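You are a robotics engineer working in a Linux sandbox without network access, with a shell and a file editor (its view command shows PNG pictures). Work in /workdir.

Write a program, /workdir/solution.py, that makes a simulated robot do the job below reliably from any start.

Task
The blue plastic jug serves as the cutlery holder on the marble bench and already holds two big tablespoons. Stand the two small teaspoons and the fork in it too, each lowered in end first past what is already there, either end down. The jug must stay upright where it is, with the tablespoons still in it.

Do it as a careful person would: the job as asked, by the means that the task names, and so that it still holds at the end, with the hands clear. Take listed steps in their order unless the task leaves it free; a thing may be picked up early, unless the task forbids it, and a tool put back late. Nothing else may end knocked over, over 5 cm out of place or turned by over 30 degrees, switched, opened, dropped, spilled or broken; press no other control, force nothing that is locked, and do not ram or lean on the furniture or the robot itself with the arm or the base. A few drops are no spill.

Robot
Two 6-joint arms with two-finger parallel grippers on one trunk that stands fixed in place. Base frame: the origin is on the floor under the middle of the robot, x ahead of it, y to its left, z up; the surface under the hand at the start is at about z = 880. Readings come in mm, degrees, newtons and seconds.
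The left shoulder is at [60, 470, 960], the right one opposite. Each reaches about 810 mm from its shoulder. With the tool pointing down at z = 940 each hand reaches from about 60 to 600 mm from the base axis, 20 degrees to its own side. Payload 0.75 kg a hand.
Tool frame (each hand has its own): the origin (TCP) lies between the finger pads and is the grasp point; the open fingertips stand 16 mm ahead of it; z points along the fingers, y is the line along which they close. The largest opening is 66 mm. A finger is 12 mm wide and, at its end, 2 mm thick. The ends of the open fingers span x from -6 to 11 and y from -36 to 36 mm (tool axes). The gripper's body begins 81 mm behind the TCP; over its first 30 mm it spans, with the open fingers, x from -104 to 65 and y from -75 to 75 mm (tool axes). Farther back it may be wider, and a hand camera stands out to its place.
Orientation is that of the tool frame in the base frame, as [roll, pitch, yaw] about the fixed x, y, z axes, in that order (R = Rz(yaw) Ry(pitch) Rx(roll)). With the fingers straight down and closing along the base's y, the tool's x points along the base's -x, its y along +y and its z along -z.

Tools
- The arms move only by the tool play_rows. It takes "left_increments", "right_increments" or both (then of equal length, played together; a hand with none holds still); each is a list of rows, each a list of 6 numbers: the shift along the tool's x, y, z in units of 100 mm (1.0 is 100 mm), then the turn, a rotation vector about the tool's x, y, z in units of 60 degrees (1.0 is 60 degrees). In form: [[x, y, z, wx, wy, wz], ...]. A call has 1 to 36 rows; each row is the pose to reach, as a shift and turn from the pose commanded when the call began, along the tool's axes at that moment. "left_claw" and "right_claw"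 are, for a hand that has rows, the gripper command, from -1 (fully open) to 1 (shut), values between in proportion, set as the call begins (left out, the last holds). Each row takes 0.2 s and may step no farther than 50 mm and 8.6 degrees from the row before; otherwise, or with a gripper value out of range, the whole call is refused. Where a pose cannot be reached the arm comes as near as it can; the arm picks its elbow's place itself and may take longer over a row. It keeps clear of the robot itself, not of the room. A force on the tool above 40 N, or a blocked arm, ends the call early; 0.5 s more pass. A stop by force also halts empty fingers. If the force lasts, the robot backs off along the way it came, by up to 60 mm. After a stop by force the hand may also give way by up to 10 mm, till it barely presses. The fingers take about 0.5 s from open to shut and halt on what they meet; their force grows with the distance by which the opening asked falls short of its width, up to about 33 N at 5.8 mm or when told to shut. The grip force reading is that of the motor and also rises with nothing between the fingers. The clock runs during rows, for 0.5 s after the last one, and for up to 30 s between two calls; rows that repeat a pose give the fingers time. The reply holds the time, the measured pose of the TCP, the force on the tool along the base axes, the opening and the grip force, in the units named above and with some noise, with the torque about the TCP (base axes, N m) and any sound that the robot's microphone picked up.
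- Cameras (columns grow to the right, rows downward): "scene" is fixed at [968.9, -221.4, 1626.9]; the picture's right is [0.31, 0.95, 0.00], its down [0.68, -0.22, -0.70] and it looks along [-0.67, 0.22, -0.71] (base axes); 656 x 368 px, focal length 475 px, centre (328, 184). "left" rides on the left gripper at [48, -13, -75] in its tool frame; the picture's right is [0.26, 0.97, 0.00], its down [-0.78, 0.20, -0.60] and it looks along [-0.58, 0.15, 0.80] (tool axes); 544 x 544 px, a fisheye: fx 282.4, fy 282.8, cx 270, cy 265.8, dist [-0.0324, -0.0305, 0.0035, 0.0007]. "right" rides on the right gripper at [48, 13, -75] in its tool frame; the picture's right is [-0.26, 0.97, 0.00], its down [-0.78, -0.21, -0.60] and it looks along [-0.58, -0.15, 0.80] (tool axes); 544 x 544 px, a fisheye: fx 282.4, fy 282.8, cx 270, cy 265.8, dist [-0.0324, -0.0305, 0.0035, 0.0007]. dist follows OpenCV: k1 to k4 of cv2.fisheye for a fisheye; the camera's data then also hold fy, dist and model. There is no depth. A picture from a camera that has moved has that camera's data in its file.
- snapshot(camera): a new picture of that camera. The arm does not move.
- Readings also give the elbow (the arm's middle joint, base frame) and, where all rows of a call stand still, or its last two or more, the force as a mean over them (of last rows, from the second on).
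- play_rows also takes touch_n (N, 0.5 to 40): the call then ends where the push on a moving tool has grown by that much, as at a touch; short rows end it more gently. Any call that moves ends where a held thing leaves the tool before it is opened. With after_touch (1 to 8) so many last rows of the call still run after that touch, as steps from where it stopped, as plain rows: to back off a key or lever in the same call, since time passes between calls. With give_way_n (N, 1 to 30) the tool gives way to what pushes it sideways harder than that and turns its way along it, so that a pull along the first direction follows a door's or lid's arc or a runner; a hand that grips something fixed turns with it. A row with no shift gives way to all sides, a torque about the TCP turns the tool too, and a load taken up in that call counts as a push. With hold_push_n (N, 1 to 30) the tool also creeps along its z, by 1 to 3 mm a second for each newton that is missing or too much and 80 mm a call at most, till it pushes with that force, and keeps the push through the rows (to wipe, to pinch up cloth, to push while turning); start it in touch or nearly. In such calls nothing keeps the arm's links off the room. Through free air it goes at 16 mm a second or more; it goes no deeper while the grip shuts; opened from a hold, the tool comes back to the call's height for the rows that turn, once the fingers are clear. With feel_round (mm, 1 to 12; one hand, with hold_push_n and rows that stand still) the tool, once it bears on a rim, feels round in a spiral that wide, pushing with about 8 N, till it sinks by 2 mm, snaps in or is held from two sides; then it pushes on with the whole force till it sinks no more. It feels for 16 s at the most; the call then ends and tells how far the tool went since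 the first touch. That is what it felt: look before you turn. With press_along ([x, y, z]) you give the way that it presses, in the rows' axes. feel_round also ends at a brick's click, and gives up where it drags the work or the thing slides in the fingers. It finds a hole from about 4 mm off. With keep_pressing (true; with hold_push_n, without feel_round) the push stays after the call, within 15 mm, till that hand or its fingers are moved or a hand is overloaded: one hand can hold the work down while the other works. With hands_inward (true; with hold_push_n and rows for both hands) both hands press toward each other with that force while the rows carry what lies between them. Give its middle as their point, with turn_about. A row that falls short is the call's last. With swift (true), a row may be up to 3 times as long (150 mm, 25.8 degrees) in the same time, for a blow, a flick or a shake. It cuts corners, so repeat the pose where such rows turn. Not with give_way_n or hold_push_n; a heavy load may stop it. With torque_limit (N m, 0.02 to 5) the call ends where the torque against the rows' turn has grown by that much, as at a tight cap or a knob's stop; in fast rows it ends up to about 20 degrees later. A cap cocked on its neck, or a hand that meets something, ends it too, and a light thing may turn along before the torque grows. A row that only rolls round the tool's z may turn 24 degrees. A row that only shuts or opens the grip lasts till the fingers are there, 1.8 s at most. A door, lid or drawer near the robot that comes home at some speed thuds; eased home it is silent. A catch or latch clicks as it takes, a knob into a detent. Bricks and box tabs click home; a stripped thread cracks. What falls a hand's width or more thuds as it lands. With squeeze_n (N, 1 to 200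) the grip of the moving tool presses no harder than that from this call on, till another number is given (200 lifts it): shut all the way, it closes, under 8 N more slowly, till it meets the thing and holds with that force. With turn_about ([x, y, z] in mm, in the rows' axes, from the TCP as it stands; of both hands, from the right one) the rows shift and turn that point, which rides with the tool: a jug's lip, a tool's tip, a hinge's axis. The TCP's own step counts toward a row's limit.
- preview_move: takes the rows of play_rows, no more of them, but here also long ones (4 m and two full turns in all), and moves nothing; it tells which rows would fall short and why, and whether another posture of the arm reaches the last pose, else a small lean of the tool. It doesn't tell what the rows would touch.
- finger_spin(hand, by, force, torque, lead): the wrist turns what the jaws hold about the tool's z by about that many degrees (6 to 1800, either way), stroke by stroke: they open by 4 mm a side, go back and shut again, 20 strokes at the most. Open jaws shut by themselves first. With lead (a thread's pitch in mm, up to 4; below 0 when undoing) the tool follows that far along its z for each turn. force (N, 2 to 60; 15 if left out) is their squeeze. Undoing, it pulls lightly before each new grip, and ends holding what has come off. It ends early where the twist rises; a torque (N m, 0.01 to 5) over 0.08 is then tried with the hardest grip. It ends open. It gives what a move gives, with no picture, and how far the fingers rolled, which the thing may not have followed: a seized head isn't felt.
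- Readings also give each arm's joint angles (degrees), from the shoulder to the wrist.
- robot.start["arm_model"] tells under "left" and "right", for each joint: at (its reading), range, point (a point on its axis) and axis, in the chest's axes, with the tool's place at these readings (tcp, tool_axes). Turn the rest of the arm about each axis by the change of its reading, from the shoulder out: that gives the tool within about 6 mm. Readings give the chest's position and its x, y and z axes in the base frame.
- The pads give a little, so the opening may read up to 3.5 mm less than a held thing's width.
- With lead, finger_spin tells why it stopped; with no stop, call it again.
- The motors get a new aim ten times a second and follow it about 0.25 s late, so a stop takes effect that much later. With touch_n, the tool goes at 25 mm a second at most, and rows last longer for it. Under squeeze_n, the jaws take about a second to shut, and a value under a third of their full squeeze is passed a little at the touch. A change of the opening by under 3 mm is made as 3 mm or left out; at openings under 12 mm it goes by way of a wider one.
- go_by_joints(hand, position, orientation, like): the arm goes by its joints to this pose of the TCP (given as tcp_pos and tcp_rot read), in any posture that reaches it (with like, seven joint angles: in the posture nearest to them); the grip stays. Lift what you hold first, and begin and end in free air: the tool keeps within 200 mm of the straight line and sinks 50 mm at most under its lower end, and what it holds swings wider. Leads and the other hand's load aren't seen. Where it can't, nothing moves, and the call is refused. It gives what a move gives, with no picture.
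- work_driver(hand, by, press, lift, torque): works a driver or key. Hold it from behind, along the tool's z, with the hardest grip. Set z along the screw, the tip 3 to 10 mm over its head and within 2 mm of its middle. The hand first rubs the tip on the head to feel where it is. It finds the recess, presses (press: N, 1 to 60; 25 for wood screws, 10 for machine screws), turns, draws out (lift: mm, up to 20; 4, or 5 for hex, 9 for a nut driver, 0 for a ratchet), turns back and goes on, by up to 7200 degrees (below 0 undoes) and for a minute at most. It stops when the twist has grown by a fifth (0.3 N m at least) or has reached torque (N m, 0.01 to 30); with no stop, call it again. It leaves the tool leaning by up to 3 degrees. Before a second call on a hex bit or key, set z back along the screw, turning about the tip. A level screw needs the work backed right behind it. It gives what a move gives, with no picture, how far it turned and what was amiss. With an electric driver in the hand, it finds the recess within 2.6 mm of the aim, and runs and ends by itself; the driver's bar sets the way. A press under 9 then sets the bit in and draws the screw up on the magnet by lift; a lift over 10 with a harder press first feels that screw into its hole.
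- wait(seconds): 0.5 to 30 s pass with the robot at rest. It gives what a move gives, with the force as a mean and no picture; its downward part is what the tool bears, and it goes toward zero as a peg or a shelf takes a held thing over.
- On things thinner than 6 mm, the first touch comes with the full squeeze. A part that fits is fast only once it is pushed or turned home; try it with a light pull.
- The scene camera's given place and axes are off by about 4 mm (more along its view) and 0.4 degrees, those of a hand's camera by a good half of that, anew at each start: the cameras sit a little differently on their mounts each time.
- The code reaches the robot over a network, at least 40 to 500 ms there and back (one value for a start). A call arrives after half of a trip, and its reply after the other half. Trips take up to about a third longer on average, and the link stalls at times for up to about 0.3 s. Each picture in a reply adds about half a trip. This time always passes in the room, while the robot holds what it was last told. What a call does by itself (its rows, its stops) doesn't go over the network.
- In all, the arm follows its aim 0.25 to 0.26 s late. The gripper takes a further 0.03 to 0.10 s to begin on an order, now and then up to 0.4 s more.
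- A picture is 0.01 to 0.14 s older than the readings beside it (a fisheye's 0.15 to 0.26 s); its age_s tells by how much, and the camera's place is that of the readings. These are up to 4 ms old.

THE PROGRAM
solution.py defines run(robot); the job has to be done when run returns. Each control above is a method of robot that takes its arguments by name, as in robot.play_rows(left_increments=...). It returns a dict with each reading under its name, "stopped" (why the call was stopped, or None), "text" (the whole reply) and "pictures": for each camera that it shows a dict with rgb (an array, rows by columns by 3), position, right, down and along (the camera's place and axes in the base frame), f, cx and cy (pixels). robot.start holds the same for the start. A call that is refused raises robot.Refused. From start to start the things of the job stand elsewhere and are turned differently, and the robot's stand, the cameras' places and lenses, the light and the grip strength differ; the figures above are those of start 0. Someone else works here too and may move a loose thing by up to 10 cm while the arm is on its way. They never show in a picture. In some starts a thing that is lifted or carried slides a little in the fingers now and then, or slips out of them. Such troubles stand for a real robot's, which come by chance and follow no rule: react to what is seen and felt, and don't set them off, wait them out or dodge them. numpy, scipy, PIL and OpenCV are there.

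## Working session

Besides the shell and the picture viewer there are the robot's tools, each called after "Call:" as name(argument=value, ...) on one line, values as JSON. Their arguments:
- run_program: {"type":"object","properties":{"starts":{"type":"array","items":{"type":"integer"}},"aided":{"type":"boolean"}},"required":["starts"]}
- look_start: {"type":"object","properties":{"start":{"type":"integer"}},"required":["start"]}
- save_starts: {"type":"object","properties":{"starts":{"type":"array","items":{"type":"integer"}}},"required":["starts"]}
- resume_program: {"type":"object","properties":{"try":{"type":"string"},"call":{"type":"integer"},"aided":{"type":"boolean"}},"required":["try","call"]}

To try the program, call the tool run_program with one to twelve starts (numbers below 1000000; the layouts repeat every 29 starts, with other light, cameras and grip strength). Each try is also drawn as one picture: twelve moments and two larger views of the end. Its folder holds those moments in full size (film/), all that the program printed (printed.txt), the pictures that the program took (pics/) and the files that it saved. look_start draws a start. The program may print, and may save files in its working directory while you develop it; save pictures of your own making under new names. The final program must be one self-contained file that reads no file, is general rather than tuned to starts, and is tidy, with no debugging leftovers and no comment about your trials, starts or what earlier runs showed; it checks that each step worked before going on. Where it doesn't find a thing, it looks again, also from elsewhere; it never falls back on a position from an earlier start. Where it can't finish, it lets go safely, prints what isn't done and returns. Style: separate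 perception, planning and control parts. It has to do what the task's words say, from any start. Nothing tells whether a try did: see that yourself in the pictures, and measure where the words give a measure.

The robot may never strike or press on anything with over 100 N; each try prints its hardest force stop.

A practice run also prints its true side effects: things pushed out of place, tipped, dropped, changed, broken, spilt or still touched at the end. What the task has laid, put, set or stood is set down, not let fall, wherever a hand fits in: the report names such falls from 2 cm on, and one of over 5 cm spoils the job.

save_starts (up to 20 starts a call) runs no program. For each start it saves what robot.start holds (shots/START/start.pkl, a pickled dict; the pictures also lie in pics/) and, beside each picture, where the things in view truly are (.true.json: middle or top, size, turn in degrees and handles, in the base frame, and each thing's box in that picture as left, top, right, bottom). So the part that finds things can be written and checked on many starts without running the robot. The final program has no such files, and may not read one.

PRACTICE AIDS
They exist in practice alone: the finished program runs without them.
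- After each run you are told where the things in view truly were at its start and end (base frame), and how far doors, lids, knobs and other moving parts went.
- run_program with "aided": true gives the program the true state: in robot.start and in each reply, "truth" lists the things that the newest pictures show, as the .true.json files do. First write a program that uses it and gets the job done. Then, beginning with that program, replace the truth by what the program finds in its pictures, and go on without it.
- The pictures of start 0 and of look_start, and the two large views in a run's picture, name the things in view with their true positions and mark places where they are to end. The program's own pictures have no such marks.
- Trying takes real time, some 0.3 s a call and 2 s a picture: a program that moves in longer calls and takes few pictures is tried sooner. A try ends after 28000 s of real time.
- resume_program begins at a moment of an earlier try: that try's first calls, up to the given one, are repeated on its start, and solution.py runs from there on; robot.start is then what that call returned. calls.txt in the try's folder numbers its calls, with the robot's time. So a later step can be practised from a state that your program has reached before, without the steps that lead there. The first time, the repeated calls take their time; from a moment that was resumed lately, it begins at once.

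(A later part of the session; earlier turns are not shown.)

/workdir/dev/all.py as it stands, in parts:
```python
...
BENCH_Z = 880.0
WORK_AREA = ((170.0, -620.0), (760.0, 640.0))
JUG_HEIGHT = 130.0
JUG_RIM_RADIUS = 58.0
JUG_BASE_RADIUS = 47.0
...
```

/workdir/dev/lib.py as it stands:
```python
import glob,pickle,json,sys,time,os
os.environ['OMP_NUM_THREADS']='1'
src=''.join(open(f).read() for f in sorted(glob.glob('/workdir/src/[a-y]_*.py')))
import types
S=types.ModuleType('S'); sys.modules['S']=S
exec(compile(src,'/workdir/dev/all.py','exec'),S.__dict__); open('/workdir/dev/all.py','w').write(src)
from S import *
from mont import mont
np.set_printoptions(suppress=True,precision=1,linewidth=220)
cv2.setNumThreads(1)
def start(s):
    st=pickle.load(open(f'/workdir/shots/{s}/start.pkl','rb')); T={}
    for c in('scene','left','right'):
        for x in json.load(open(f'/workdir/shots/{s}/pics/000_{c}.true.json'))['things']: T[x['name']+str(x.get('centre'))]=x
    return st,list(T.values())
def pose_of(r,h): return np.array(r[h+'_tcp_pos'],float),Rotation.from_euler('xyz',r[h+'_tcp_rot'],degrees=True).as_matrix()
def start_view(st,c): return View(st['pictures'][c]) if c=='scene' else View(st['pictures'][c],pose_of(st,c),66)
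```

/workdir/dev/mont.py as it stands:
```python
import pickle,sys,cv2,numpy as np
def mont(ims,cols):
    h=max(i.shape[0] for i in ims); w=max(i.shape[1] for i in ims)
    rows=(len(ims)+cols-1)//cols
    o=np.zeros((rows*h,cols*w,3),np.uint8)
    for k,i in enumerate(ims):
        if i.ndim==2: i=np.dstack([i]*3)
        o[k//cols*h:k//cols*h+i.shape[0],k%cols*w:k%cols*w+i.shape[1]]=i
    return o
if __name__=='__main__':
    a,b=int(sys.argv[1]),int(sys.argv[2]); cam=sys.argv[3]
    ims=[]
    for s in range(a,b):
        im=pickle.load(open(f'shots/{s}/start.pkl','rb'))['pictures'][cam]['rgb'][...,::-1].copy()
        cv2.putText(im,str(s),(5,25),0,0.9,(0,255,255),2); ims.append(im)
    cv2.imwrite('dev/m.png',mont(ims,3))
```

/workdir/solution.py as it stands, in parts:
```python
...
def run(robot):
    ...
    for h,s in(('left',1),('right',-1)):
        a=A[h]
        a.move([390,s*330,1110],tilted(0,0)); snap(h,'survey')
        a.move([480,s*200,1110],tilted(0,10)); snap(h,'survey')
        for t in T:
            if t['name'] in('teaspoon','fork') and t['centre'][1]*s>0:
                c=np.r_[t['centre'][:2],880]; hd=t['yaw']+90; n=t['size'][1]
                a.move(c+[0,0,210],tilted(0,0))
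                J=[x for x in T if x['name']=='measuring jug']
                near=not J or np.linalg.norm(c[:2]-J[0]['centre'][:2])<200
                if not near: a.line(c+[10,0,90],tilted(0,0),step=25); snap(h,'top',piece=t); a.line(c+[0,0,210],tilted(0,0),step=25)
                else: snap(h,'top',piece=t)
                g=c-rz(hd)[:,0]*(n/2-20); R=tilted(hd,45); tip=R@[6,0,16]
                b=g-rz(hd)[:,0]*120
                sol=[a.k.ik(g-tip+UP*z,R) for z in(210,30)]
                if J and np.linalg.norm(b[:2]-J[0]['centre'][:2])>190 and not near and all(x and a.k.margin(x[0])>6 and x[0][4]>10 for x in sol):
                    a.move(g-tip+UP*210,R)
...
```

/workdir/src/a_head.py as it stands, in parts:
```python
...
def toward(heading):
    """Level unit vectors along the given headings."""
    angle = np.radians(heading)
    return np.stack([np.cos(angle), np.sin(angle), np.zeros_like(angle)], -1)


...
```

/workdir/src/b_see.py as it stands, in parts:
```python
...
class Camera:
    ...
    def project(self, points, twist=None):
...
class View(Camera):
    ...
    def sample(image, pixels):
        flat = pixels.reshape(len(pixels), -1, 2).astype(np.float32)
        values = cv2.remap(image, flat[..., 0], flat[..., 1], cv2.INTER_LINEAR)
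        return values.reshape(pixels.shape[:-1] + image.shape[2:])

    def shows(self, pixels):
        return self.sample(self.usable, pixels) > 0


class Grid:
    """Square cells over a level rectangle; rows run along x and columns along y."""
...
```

```bash
cd /workdir; cat > src/c_see2.py <<'E'


def disc(radius):
    return cv2.getStructuringElement(cv2.MORPH_ELLIPSE, (2 * int(round(radius)) + 1,) * 2)


def blueness(view):
    """0 on grey things, about 1 on the jug, whether lit or shaded."""
    red, green, blue = cv2.GaussianBlur(view.rgb, (0, 0), 0.6).transpose(2, 0, 1)
    return np.clip(2.0 * (blue - np.maximum(red, 0.9 * green)) / (blue + 12.0), 0.0, 1.0)


def find_jug(view):
    """Foot of the jug's axis, where both its base and its mouth would lie on blue; None if unseen."""
    blue = cv2.morphologyEx(((blueness(view) > 0.6) * view.usable).astype(np.float32), cv2.MORPH_CLOSE, disc(3))
    cover = 0.0
    for height, radius in ((0.0, JUG_BASE_RADIUS), (JUG_HEIGHT, JUG_RIM_RADIUS)):
        grid = Grid(*WORK_AREA, 2.0, BENCH_Z + height)
        kernel = disc(radius / grid.cell).astype(np.float32)
        cover = cover + cv2.filter2D(view.sample(blue, view.project(grid.points)), -1, kernel / kernel.sum()) / 2
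    if cover.max() < 0.6:
        return None
    return np.r_[grid.points[cover > cover.max() - 0.01][:, :2].mean(axis=0), BENCH_Z], cover.max()


def bare_bench(view, grid):
    """Cells where the view shows plain marble; veins and cutlery, thin and bright, count as such."""
    pixels = view.project(grid.points)
    seen = view.shows(pixels)
    rgb = view.sample(cv2.GaussianBlur(view.rgb, (0, 0), 1.0), pixels) + 8.0
    light = rgb.mean(axis=2)
    tint = cv2.GaussianBlur(np.dstack([rgb[..., 0] - rgb[..., 2], 2 * rgb[..., 1] - rgb[..., 0] - rgb[..., 2]])
                            / light[..., None], (0, 0), 1.0)
    likely = seen & (light > 0.75 * np.percentile(light[seen], 75)) & (np.abs(tint).max(axis=2) < 0.3)
    if likely.sum() < 500:
        return np.zeros_like(seen)
    off_tint = np.abs(tint - np.median(tint[likely], axis=0)) / [0.13, 0.055]
    level = np.log(cv2.morphologyEx(light, cv2.MORPH_OPEN, disc(16 / grid.cell)))
    step = np.hypot(*np.gradient(cv2.GaussianBlur(level, (0, 0), 0.8))) / grid.cell
    bare = seen & (off_tint.max(axis=2) < 1) & (light > 0.5 * np.median(light[likely])) & (step < 0.022)
    bare = cv2.morphologyEx(bare.astype(np.uint8), cv2.MORPH_OPEN, disc(14 / grid.cell))
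    count, label, stats, _ = cv2.connectedComponentsWithStats(bare)
    return (bare > 0) & (stats[:, cv2.CC_STAT_AREA] * grid.cell ** 2 > 9000)[label]
E
cd dev; cat > t_jug.py <<'E'
from lib import *
E=[];ims=[]
g=Grid(*WORK_AREA,3.0,880)
for s in range(40):
    st,T=start(s); v=start_view(st,'scene')
    J=[x for x in T if x['name']=='measuring jug']; r=find_jug(v)
    if J and r:
        j=np.array(J[0]['centre'])-24.5*toward(J[0]['yaw']); E.append(np.r_[(r[0]-j)[:2],r[1]*100])
    else: print(s,r)
    for c in ('scene',) if s<20 else (('left',) if s%2 else ('right',)):
        v=start_view(st,c); b=bare_bench(v,g); im=v.sample(v.rgb,v.project(g.points))[...,::-1].astype(np.uint8).copy()
        im[~b]=im[~b]*.6+np.array([0,0,90]); cv2.putText(im,str(s),(5,20),0,.6,(0,255,255),2); ims.append(im)
E=np.array(E); print(E.mean(0),E.std(0),abs(E).max(0),E[:,2].min())
cv2.imwrite('m.png',mont(ims[:32],4))
E
python3 t_jug.py
```

```text
20 (array([400.,  71., 880.]), np.float32(0.938347))
[ 0.4 -1.  93.7] [5.6 5.4 5.2] [12.7 12.  99.7] 80.9311752319336
```

View /workdir/dev/m.png

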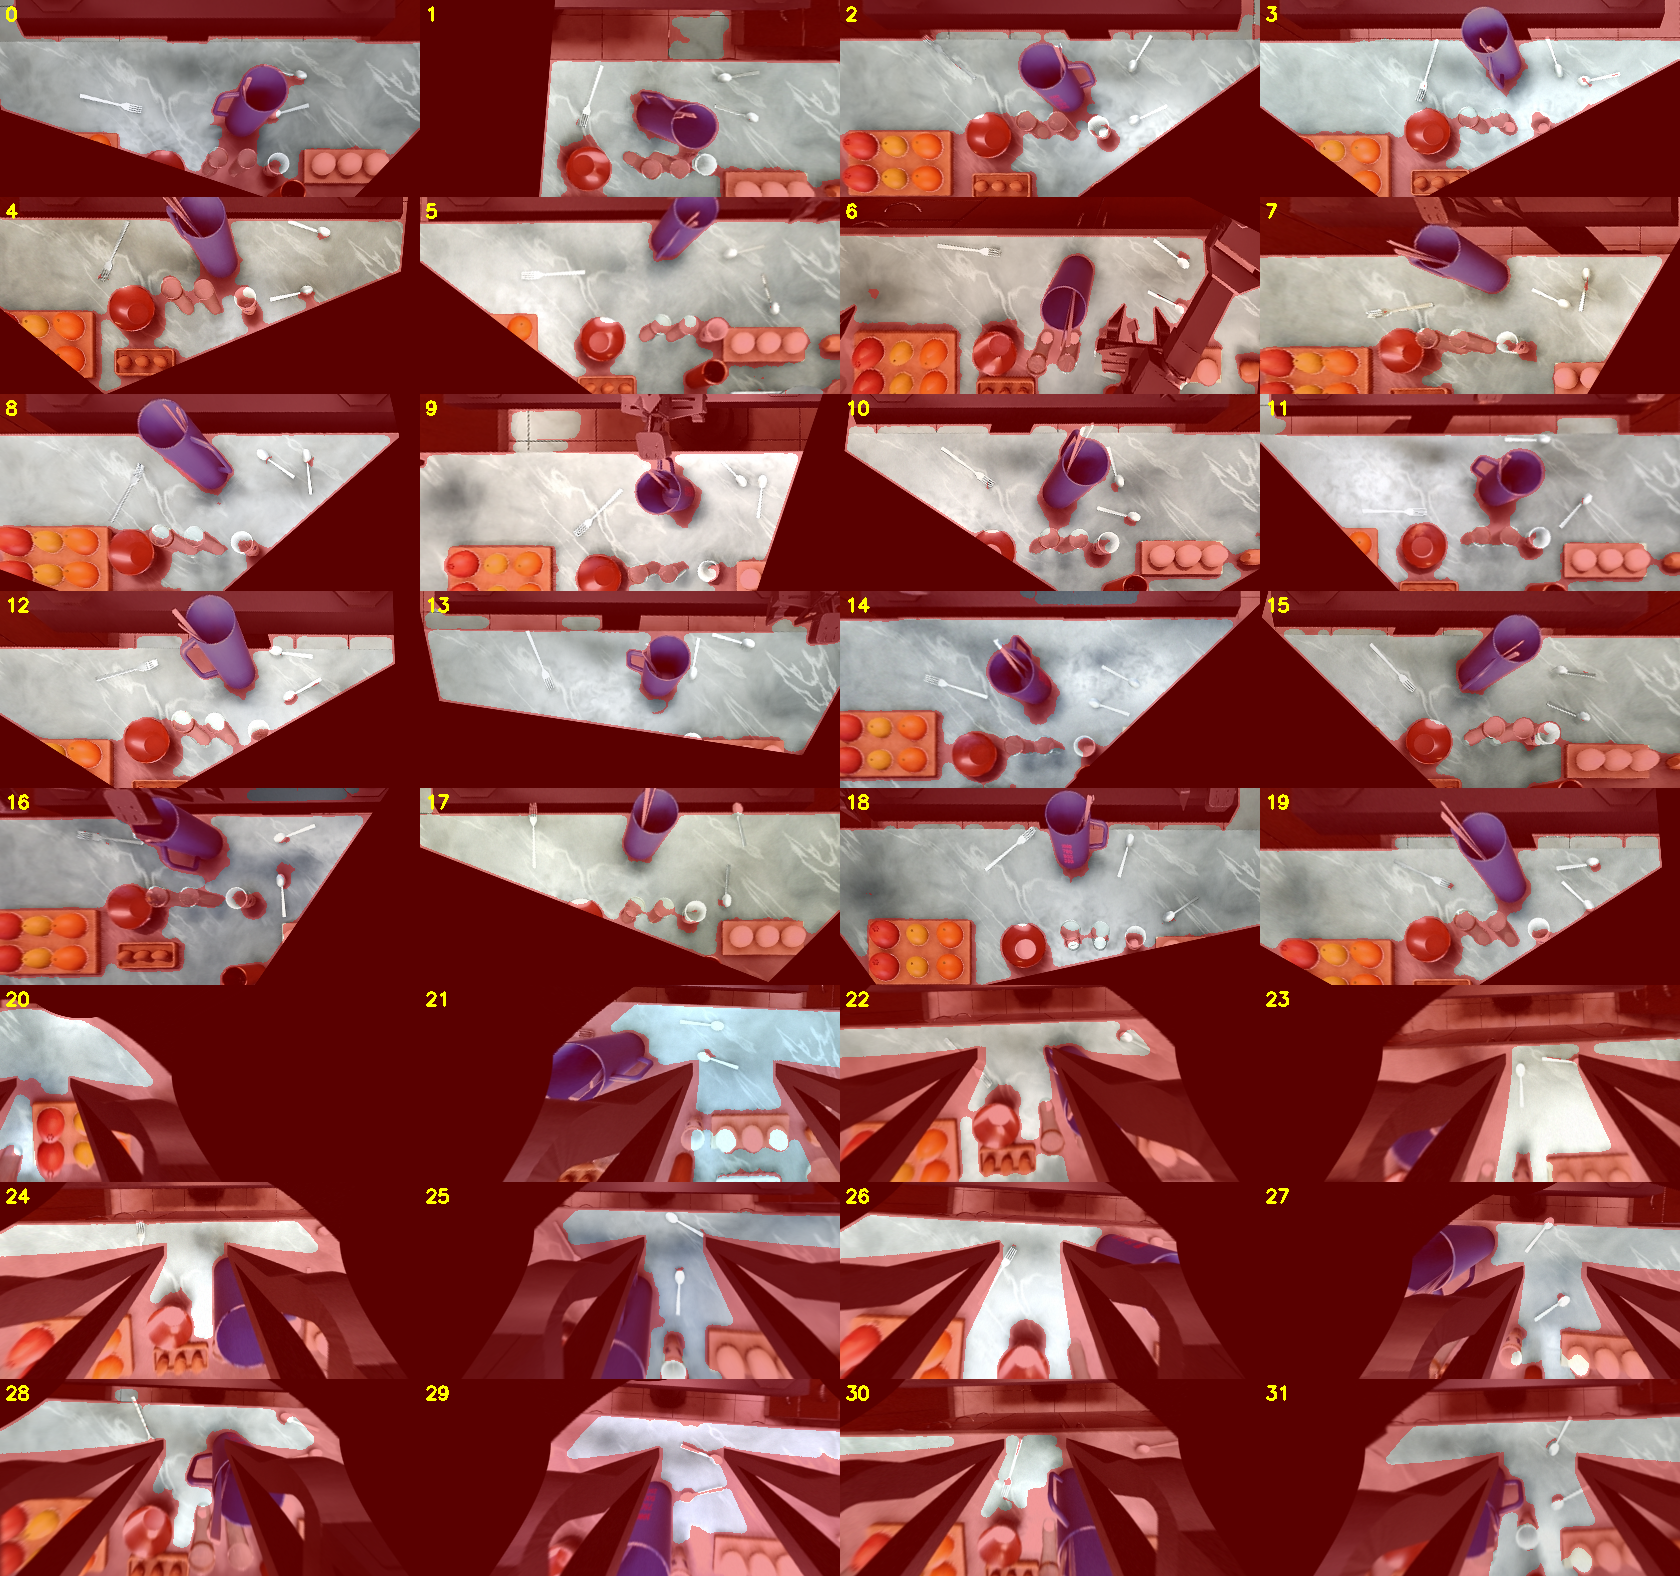

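```bash
cd /workdir; ls -la . src dev runs | head -120; cat src/a_head.py
```

```text
.:
total 40
drwxr-xr-x  8 agent agent 4096 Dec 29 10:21 .
drwxr-xr-x 22 root  root  4096 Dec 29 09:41 ..
drwxr-xr-x  2 agent agent 4096 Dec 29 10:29 dev
drwxr-xr-x  2 agent agent 4096 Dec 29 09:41 pics
drwxr-xr-x 17 agent agent 4096 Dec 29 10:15 runs
drwxr-xr-x 42 agent agent 4096 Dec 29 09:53 shots
-rw-r--r--  1 agent agent 6744 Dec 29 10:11 solution.py
drwxr-xr-x  2 agent agent 4096 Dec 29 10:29 src
drwxr-xr-x  3 agent agent 4096 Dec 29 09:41 start0

dev:
total 12776
drwxr-xr-x 2 agent agent    4096 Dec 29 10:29 .
drwxr-xr-x 8 agent agent    4096 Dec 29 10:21 ..
-rw-r--r-- 1 agent agent   16678 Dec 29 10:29 all.py
-rw-r--r-- 1 agent agent    3173 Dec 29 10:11 arm0.py
-rw-r--r-- 1 agent agent    1845 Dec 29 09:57 base.py
-rw-r--r-- 1 agent agent     796 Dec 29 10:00 cam.py
-rw-r--r-- 1 agent agent    1584 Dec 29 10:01 kin.py
-rw-r--r-- 1 agent agent     948 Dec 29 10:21 lib.py
-rw-r--r-- 1 agent agent 3166188 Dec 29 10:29 m.png
-rw-r--r-- 1 agent agent 4919725 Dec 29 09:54 m1.png
-rw-r--r-- 1 agent agent 4914531 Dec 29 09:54 m2.png
-rw-r--r-- 1 agent agent     689 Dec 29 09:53 mont.py
-rw-r--r-- 1 agent agent    1251 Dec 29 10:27 o1.txt
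-rw-r--r-- 1 agent agent     532 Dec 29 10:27 o2.txt
-rw-r--r-- 1 agent agent     501 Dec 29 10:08 show.py
-rw-r--r-- 1 agent agent    1513 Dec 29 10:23 t_cal.py
-rw-r--r-- 1 agent agent    1872 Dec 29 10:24 t_find.py
-rw-r--r-- 1 agent agent     733 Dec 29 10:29 t_jug.py

runs:
total 68
drwxr-xr-x 17 agent agent 4096 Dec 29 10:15 .
drwxr-xr-x  8 agent agent 4096 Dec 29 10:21 ..
drwxr-xr-x  4 agent agent 4096 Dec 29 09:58 003_start0
drwxr-xr-x  4 agent agent 4096 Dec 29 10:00 004_start1
drwxr-xr-x  4 agent agent 4096 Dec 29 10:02 005_start1
drwxr-xr-x  4 agent agent 4096 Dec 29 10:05 006_start1
drwxr-xr-x  4 agent agent 4096 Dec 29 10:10 007_start1
drwxr-xr-x  4 agent agent 4096 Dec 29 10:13 008_start0
drwxr-xr-x  4 agent agent 4096 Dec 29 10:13 008_start2
drwxr-xr-x  4 agent agent 4096 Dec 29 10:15 009_start14
drwxr-xr-x  4 agent agent 4096 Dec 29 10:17 009_start15
drwxr-xr-x  4 agent agent 4096 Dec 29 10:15 009_start17
drwxr-xr-x  4 agent agent 4096 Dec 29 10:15 009_start21
drwxr-xr-x  4 agent agent 4096 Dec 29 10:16 009_start23
drwxr-xr-x  4 agent agent 4096 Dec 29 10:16 009_start25
drwxr-xr-x  4 agent agent 4096 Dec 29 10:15 009_start38
drwxr-xr-x  4 agent agent 4096 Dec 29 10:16 009_start7

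src:
total 32
drwxr-xr-x 2 agent agent  4096 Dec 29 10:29 .
drwxr-xr-x 8 agent agent  4096 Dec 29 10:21 ..
-rw-r--r-- 1 agent agent  4138 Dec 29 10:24 a_head.py
-rw-r--r-- 1 agent agent 10217 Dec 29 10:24 b_see.py
-rw-r--r-- 1 agent agent  2323 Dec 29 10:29 c_see2.py
"""Stand two teaspoons and a fork in the blue jug that holds the tablespoons.

A piece is pinched by the edges of its handle with the tool leaning along it, so that it sticks out
ahead of the fingers.  It can then be hung end first and lowered to the jug's floor on the side
that is free.  A piece that cannot be taken that way where it lies is first laid down afresh.

Units are mm and degrees, in the base frame unless said otherwise.
"""
from dataclasses import dataclass, field, replace
from itertools import product

import cv2
import numpy as np
from scipy.ndimage import distance_transform_edt, map_coordinates
from scipy.optimize import least_squares, minimize
from scipy.spatial.transform import Rotation

UP = np.array([0.0, 0.0, 1.0])
BENCH_Z = 880.0
WORK_AREA = ((170.0, -620.0), (760.0, 640.0))

JUG_HEIGHT = 130.0
JUG_RIM_RADIUS = 58.0
JUG_BASE_RADIUS = 47.0
JUG_WALL = 3.0
JUG_FLOOR = 4.0
JUG_HANDLE_REACH = 107.0
TABLESPOON_TOP = 182.0


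# ----------------------------------------------------------------------------------------------
# Geometry
# ----------------------------------------------------------------------------------------------

def rot_z(angle):
    c, s = np.cos(np.radians(angle)), np.sin(np.radians(angle))
    return np.array([[c, -s, 0.0], [s, c, 0.0], [0.0, 0.0, 1.0]])


def rot_y(angle):
    c, s = np.cos(np.radians(angle)), np.sin(np.radians(angle))
    return np.array([[c, 0.0, s], [0.0, 1.0, 0.0], [-s, 0.0, c]])


def turn(vector):
    """Rotation matrix of a rotation vector."""
    return Rotation.from_rotvec(vector, degrees=True).as_matrix()


def turn_vector(matrix):
    return Rotation.from_matrix(matrix).as_rotvec(degrees=True)


def toward(heading):
    """Level unit vectors along the given headings."""
    angle = np.radians(heading)
    return np.stack([np.cos(angle), np.sin(angle), np.zeros_like(angle)], -1)


def heading_of(vector):
    return np.degrees(np.arctan2(vector[..., 1], vector[..., 0]))


def wrap(angle):
    return (angle + 180.0) % 360.0 - 180.0


def level_distance(a, b):
    return np.linalg.norm(np.asarray(a)[..., :2] - np.asarray(b)[..., :2], axis=-1)


def leaning_tool(heading, lean):
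    """Tool axes with the fingers leaning from straight down toward a heading, camera behind them."""
    return rot_z(heading) @ rot_y(180.0 - lean)


def finger_points(opening, side, pad=0.0):
    """Points on the long edges of one finger, in tool axes."""
    z = np.array([16.0, 4.0, -8.0, -20.0, -35.0, -50.0, -65.0, -81.0])
    half_width = np.interp(-z, [-16, 40, 52, 65, 81], [6, 24, 32, 32, 24]) + pad
    thickness = np.interp(-z, [-16, 50], [2, 25]) + pad
    z[0] += pad
    return np.concatenate([np.c_[edge * half_width, side * (opening / 2 + out), z]
                           for edge in (-1, 1) for out in (np.full(len(z), -pad), thickness)])


@dataclass(frozen=True, eq=False)
class Shape:
    """Outline of a thing: points, their outward normals and the part that each belongs to."""
    name: str
    length: float
    points: np.ndarray
    normals: np.ndarray
    parts: np.ndarray


def cutlery_shape(name, handle, head):
    """Outline of a flat piece from its half width along its length, handle end first."""
    x, half = np.array(handle + head, float).T
    arc = np.r_[0, np.cumsum(np.hypot(np.diff(x), np.diff(half)))]
    at = np.arange(1.25, arc[-1], 2.5)
    side, ahead = (np.c_[np.interp(s, arc, x), np.interp(s, arc, half)] for s in (at, at + 0.1))
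    normal = (ahead - side)[:, ::-1] * [-1, 1]
    normal /= np.linalg.norm(normal, axis=1, keepdims=True)
    part = np.where(side[:, 0] > handle[-1][0], 2, 0)
    points = np.c_[np.r_[side, side * [1, -1]], np.zeros(2 * len(side))]
    normals = np.c_[np.r_[normal, normal * [1, -1]], np.zeros(2 * len(side))]
    return Shape(name, x[-1] - x[0], points, normals, np.r_[part, part + 1])


TEASPOON = cutlery_shape("teaspoon", [(-65, 0), (-65, 5.5), (26, 2.7)],
                         [(45.2 - 19.8 * np.cos(a), 14 * np.sin(a)) for a in np.linspace(0.4, np.pi, 14)])
FORK = cutlery_shape("fork", [(-96, 0), (-96, 5.7), (30, 3)], [(45, 11), (75, 11), (96, 9.3)])
PIECE_Z = 4.0
```

```bash
cd /workdir; cat src/b_see.py; cat src/c_see2.py
```

```text
# ----------------------------------------------------------------------------------------------
# Perception
# ----------------------------------------------------------------------------------------------

class Camera:
    """Where a camera is and how it maps points to pixels.

    A hand's camera is truly turned by some degrees about the TCP (the pivot) from where it is
    read; that unknown turn is called the twist.
    """

    def __init__(self, data, pivot=None):
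        self.position = np.array(data["position"], float)
        self.axes = np.array([data["right"], data["down"], data["along"]], float)
        self.focal = np.array([data["f"], data.get("fy", data["f"])])
        self.centre = np.array([data["cx"], data["cy"]])
        self.distortion = data.get("dist")
        self.pivot = self.position if pivot is None else pivot

    def project(self, points, twist=None):
        points = np.asarray(points, float)
        if twist is not None:
            points = self.pivot + (points - self.pivot) @ turn(twist)
        local = (points - self.position) @ self.axes.T
        if self.distortion is None:
            scale = 1.0 / np.maximum(local[..., 2], 1e-6)
        else:
            radius = np.hypot(local[..., 0], local[..., 1]) + 1e-9
            angle = np.minimum(np.arctan2(radius, local[..., 2]), 1.4)
            scale = angle * np.polyval([*self.distortion[::-1], 1.0], angle ** 2) / radius
        return self.centre + self.focal * local[..., :2] * scale[..., None]


class View(Camera):
    """A picture with its camera; `usable` leaves out the lens's dark border and the fingers."""

    def __init__(self, picture, hand_pose=None, opening=None):
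        super().__init__(picture, None if hand_pose is None else hand_pose[0])
        self.rgb = np.ascontiguousarray(picture["rgb"][..., :3], np.float32)
        self.grey = self.rgb.mean(axis=2)
        self.on_hand = hand_pose is not None
        usable = np.zeros(self.grey.shape, np.uint8)
        usable[2:-2, 2:-2] = 1
        if self.on_hand:
            rows, columns = np.indices(usable.shape)
            usable[np.hypot(columns - self.centre[0], rows - self.centre[1]) > 272] = 0
            for side in (-1, 1):
                corners = hand_pose[0] + finger_points(opening, side, 2.5) @ hand_pose[1].T
                cv2.fillConvexPoly(usable, cv2.convexHull(self.project(corners).astype(np.int32)), 0)
        self.usable = usable

    @staticmethod
    def sample(image, pixels):
        flat = pixels.reshape(len(pixels), -1, 2).astype(np.float32)
        values = cv2.remap(image, flat[..., 0], flat[..., 1], cv2.INTER_LINEAR)
        return values.reshape(pixels.shape[:-1] + image.shape[2:])

    def shows(self, pixels):
        return self.sample(self.usable, pixels) > 0


class Grid:
    """Square cells over a level rectangle; rows run along x and columns along y."""

    def __init__(self, low, high, cell, z):
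        self.low, self.cell = np.array(low[:2], float), cell
        x, y = np.meshgrid(np.arange(low[0], high[0], cell), np.arange(low[1], high[1], cell),
                           indexing="ij")
        self.points = np.stack([x, y, np.full_like(x, z)], -1)

    def read(self, values, points):
        index = (np.asarray(points)[..., :2] - self.low) / self.cell
        return map_coordinates(values, np.moveaxis(index, -1, 0), order=1, mode="nearest")


@dataclass
class Piece:
    """A piece of cutlery lying level; its heading runs from the handle to the head."""
    shape: Shape
    centre: np.ndarray
    heading: float
    score: float = 0.0

    def at(self, from_handle_end):
        offset = np.asarray(from_handle_end, float)[..., None] - self.shape.length / 2
        return self.centre + offset * toward(self.heading)

    def spine(self):
        return self.at(np.linspace(0, self.shape.length, 13))

    def distance(self, points):
        along = (np.asarray(points) - self.centre) @ toward(self.heading)
        return level_distance(points, self.at(np.clip(along + self.shape.length / 2, 0, self.shape.length)))


class OutlineFit:
    """Place of a level outline and the camera's twist, from the edges in one or more views.

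    The views of one fit are taken with the hand in much the same posture, so they share the twist.
    The state is position (3), heading and twist (3).
    """

    def __init__(self, shape, centre, heading, spread):
        self.shape = shape
        self.state = np.r_[centre, heading, 0.0, 0.0, 0.0]
        self.prior, self.spread = self.state.copy(), np.array(spread, float)
        self.matches = []

    centre = property(lambda self: self.state[:3].copy())
    heading = property(lambda self: self.state[3])
    twist = property(lambda self: self.state[4:].copy())

    @staticmethod
    def pixels(view, state, points):
        return view.project(state[:3] + points @ rot_z(state[3]).T, state[4:])

    def add(self, view, image=None):
        """Take in one more view; returns for each outline point how well an edge bears it out."""
        image = cv2.GaussianBlur(view.grey if image is None else image, (0, 0), 0.7)
        self.matches.append(None)
        for reach in (6.0, 4.0, 2.5, 2.0):
            self.matches[-1] = self._match(view, image, reach)[0]
            self.state = least_squares(self._misfit, self.state, x_scale=self.spread, max_nfev=12).x
        return self._match(view, image, 2.0)[1]

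    def _match(self, view, image, reach):
        points, normals = self.shape.points, self.shape.normals
        at = self.pixels(view, self.state, points)
        tangent = self.pixels(view, self.state, points + 0.1 * np.cross(UP, normals)) - at
        tangent /= np.linalg.norm(tangent, axis=1, keepdims=True)
        across = tangent[:, ::-1] * [-1, 1]
        steps = np.arange(-reach - 0.5, reach + 0.75, 0.25)
        probe = at[:, None] + steps[:, None] * across[:, None]
        profile = view.sample(image, probe)
        slope = np.maximum(profile[:, :-4] - profile[:, 4:], 0)
        steps = steps[2:-2]
        best = np.argmax(slope * np.exp(-0.5 * (steps / reach) ** 2), axis=1)
        contrast = slope[np.arange(len(best)), best]
        edge = at + steps[best, None] * across
        askew = np.diff(view.sample(image, edge[:, None] + [[-0.5], [0.5]] * tangent[:, None]))[:, 0]
        strength = contrast ** 2 / (contrast ** 2 + 4 * askew ** 2 + EDGE_CONTRAST ** 2)
        seen = view.shows(probe).all(axis=1)
        support = np.where(seen, strength * np.exp(-0.5 * (steps[best] / 1.0) ** 2), np.nan)
        return (view, points[seen], edge[seen], across[seen], strength[seen]), support

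    def _misfit(self, state):
        misfit = [(state - self.prior) / self.spread]
        for view, points, edge, across, strength in self.matches:
            gap = np.sum((self.pixels(view, state, points) - edge) * across, axis=1)
            misfit.append(0.7 * np.sqrt(strength) * gap / (1 + gap ** 2) ** 0.25)
        return np.concatenate(misfit)


EDGE_CONTRAST = 4.0
HAND_SPREAD = (40, 40, 7, 20, 3, 3, 3)
SCENE_SPREAD = (40, 40, 4, 20, 0.01, 0.01, 0.01)


def edge_field(view, grid, twist):
    """Edges of the view laid on the grid, as the two parts of a gradient that is cut to unit length."""
    pixels = view.project(grid.points, twist)
    top = cv2.GaussianBlur(view.sample(view.grey, pixels), (0, 0), 0.6)
    valid = cv2.erode(view.shows(pixels).astype(np.uint8), np.ones((3, 3), np.uint8))
    dx, dy = np.gradient(top)
    weight = valid / np.sqrt(dx ** 2 + dy ** 2 + (1.5 * EDGE_CONTRAST) ** 2)
    return [cv2.GaussianBlur(part * weight, (0, 0), 0.5) for part in (dx, dy)]


def outline_kernels(shape, heading, cell):
    points = shape.points @ rot_z(heading).T / cell
    inward = -shape.normals @ rot_z(heading).T
    half = np.ceil(np.abs(points[:, :2]).max(axis=0)).astype(int) + 1
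    corner = np.floor(points[:, :2]).astype(int)
    kernels = np.zeros((2, *(2 * half + 1)), np.float32)
    for step in product((0, 1), repeat=2):
        share = np.prod(1 - np.abs(points[:, :2] - corner - step), axis=1) / len(points)
        for kernel, value in zip(kernels, inward.T):
            np.add.at(kernel, tuple((corner + half + step).T), share * value)
    return kernels


def outline_guesses(view, shape, grid, headings, count, twist=None):
    """The places on the grid where the shape's outline best matches the view's edges."""
    edges = edge_field(view, grid, twist)
    best = np.full(grid.points.shape[:2], -1.0, np.float32)
    best_heading = np.zeros_like(best)
    for heading in headings:
        score = sum(cv2.filter2D(channel, -1, kernel, borderType=cv2.BORDER_CONSTANT)
                    for channel, kernel in zip(edges, outline_kernels(shape, heading, grid.cell)))
        best_heading[score > best] = heading
        best = np.maximum(best, score)
    peaks = np.argwhere((best == cv2.dilate(best, np.ones((13, 13), np.uint8))) & (best > 0.15))
    peaks = sorted(map(tuple, peaks), key=lambda peak: -best[peak])[:count]
    return [Piece(shape, grid.points[p].copy(), float(best_heading[p]), float(best[p])) for p in peaks]


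def outline_score(shape, support):
    """How well a piece is borne out: all of its parts must show, hidden points count for little."""
    support = np.where(np.isnan(support), 0.3, support)
    by_part = [support[shape.parts == part].mean() for part in np.unique(shape.parts)]
    return 0.6 * support.mean() + 0.4 * min(by_part)


def find_pieces(view, low, high, shapes=(TEASPOON, FORK)):
    """Cutlery that lies on the bench within a rectangle, the surest first."""
    grid = Grid(low, high, 1.6, BENCH_Z + PIECE_Z)
    found = []
    for shape in shapes:
        for guess in outline_guesses(view, shape, grid, np.arange(0, 360, 3.0), 8):
            fit = OutlineFit(shape, guess.centre, guess.heading, HAND_SPREAD if view.on_hand else SCENE_SPREAD)
            score = outline_score(shape, fit.add(view))
            guess.fit = fit; guess.coarse = guess.score; guess.score = score
            found.append(guess)
    kept = []
    for piece in sorted(found, key=lambda p: -p.score):
        if all(np.median(other.distance(piece.spine())) > 8 for other in kept):
            kept.append(piece)
    return kept


def disc(radius):
    return cv2.getStructuringElement(cv2.MORPH_ELLIPSE, (2 * int(round(radius)) + 1,) * 2)


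def blueness(view):
    """0 on grey things, about 1 on the jug, whether lit or shaded."""
    red, green, blue = cv2.GaussianBlur(view.rgb, (0, 0), 0.6).transpose(2, 0, 1)
    return np.clip(2.0 * (blue - np.maximum(red, 0.9 * green)) / (blue + 12.0), 0.0, 1.0)


def find_jug(view):
    """Foot of the jug's axis, where both its base and its mouth would lie on blue; None if unseen."""
    blue = cv2.morphologyEx(((blueness(view) > 0.6) * view.usable).astype(np.float32), cv2.MORPH_CLOSE, disc(3))
    cover = 0.0
    for height, radius in ((0.0, JUG_BASE_RADIUS), (JUG_HEIGHT, JUG_RIM_RADIUS)):
        grid = Grid(*WORK_AREA, 2.0, BENCH_Z + height)
        kernel = disc(radius / grid.cell).astype(np.float32)
        cover = cover + cv2.filter2D(view.sample(blue, view.project(grid.points)), -1, kernel / kernel.sum()) / 2
    if cover.max() < 0.6:
        return None
    return np.r_[grid.points[cover > cover.max() - 0.01][:, :2].mean(axis=0), BENCH_Z], cover.max()


def bare_bench(view, grid):
    """Cells where the view shows plain marble; veins and cutlery, thin and bright, count as such."""
    pixels = view.project(grid.points)
    seen = view.shows(pixels)
    rgb = view.sample(cv2.GaussianBlur(view.rgb, (0, 0), 1.0), pixels) + 8.0
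    light = rgb.mean(axis=2)
    tint = cv2.GaussianBlur(np.dstack([rgb[..., 0] - rgb[..., 2], 2 * rgb[..., 1] - rgb[..., 0] - rgb[..., 2]])
                            / light[..., None], (0, 0), 1.0)
    likely = seen & (light > 0.75 * np.percentile(light[seen], 75)) & (np.abs(tint).max(axis=2) < 0.3)
    if likely.sum() < 500:
        return np.zeros_like(seen)
    off_tint = np.abs(tint - np.median(tint[likely], axis=0)) / [0.13, 0.055]
    level = np.log(cv2.morphologyEx(light, cv2.MORPH_OPEN, disc(16 / grid.cell)))
    step = np.hypot(*np.gradient(cv2.GaussianBlur(level, (0, 0), 0.8))) / grid.cell
    bare = seen & (off_tint.max(axis=2) < 1) & (light > 0.5 * np.median(light[likely])) & (step < 0.022)
    bare = cv2.morphologyEx(bare.astype(np.uint8), cv2.MORPH_OPEN, disc(14 / grid.cell))
    count, label, stats, _ = cv2.connectedComponentsWithStats(bare)
    return (bare > 0) & (stats[:, cv2.CC_STAT_AREA] * grid.cell ** 2 > 9000)[label]
```

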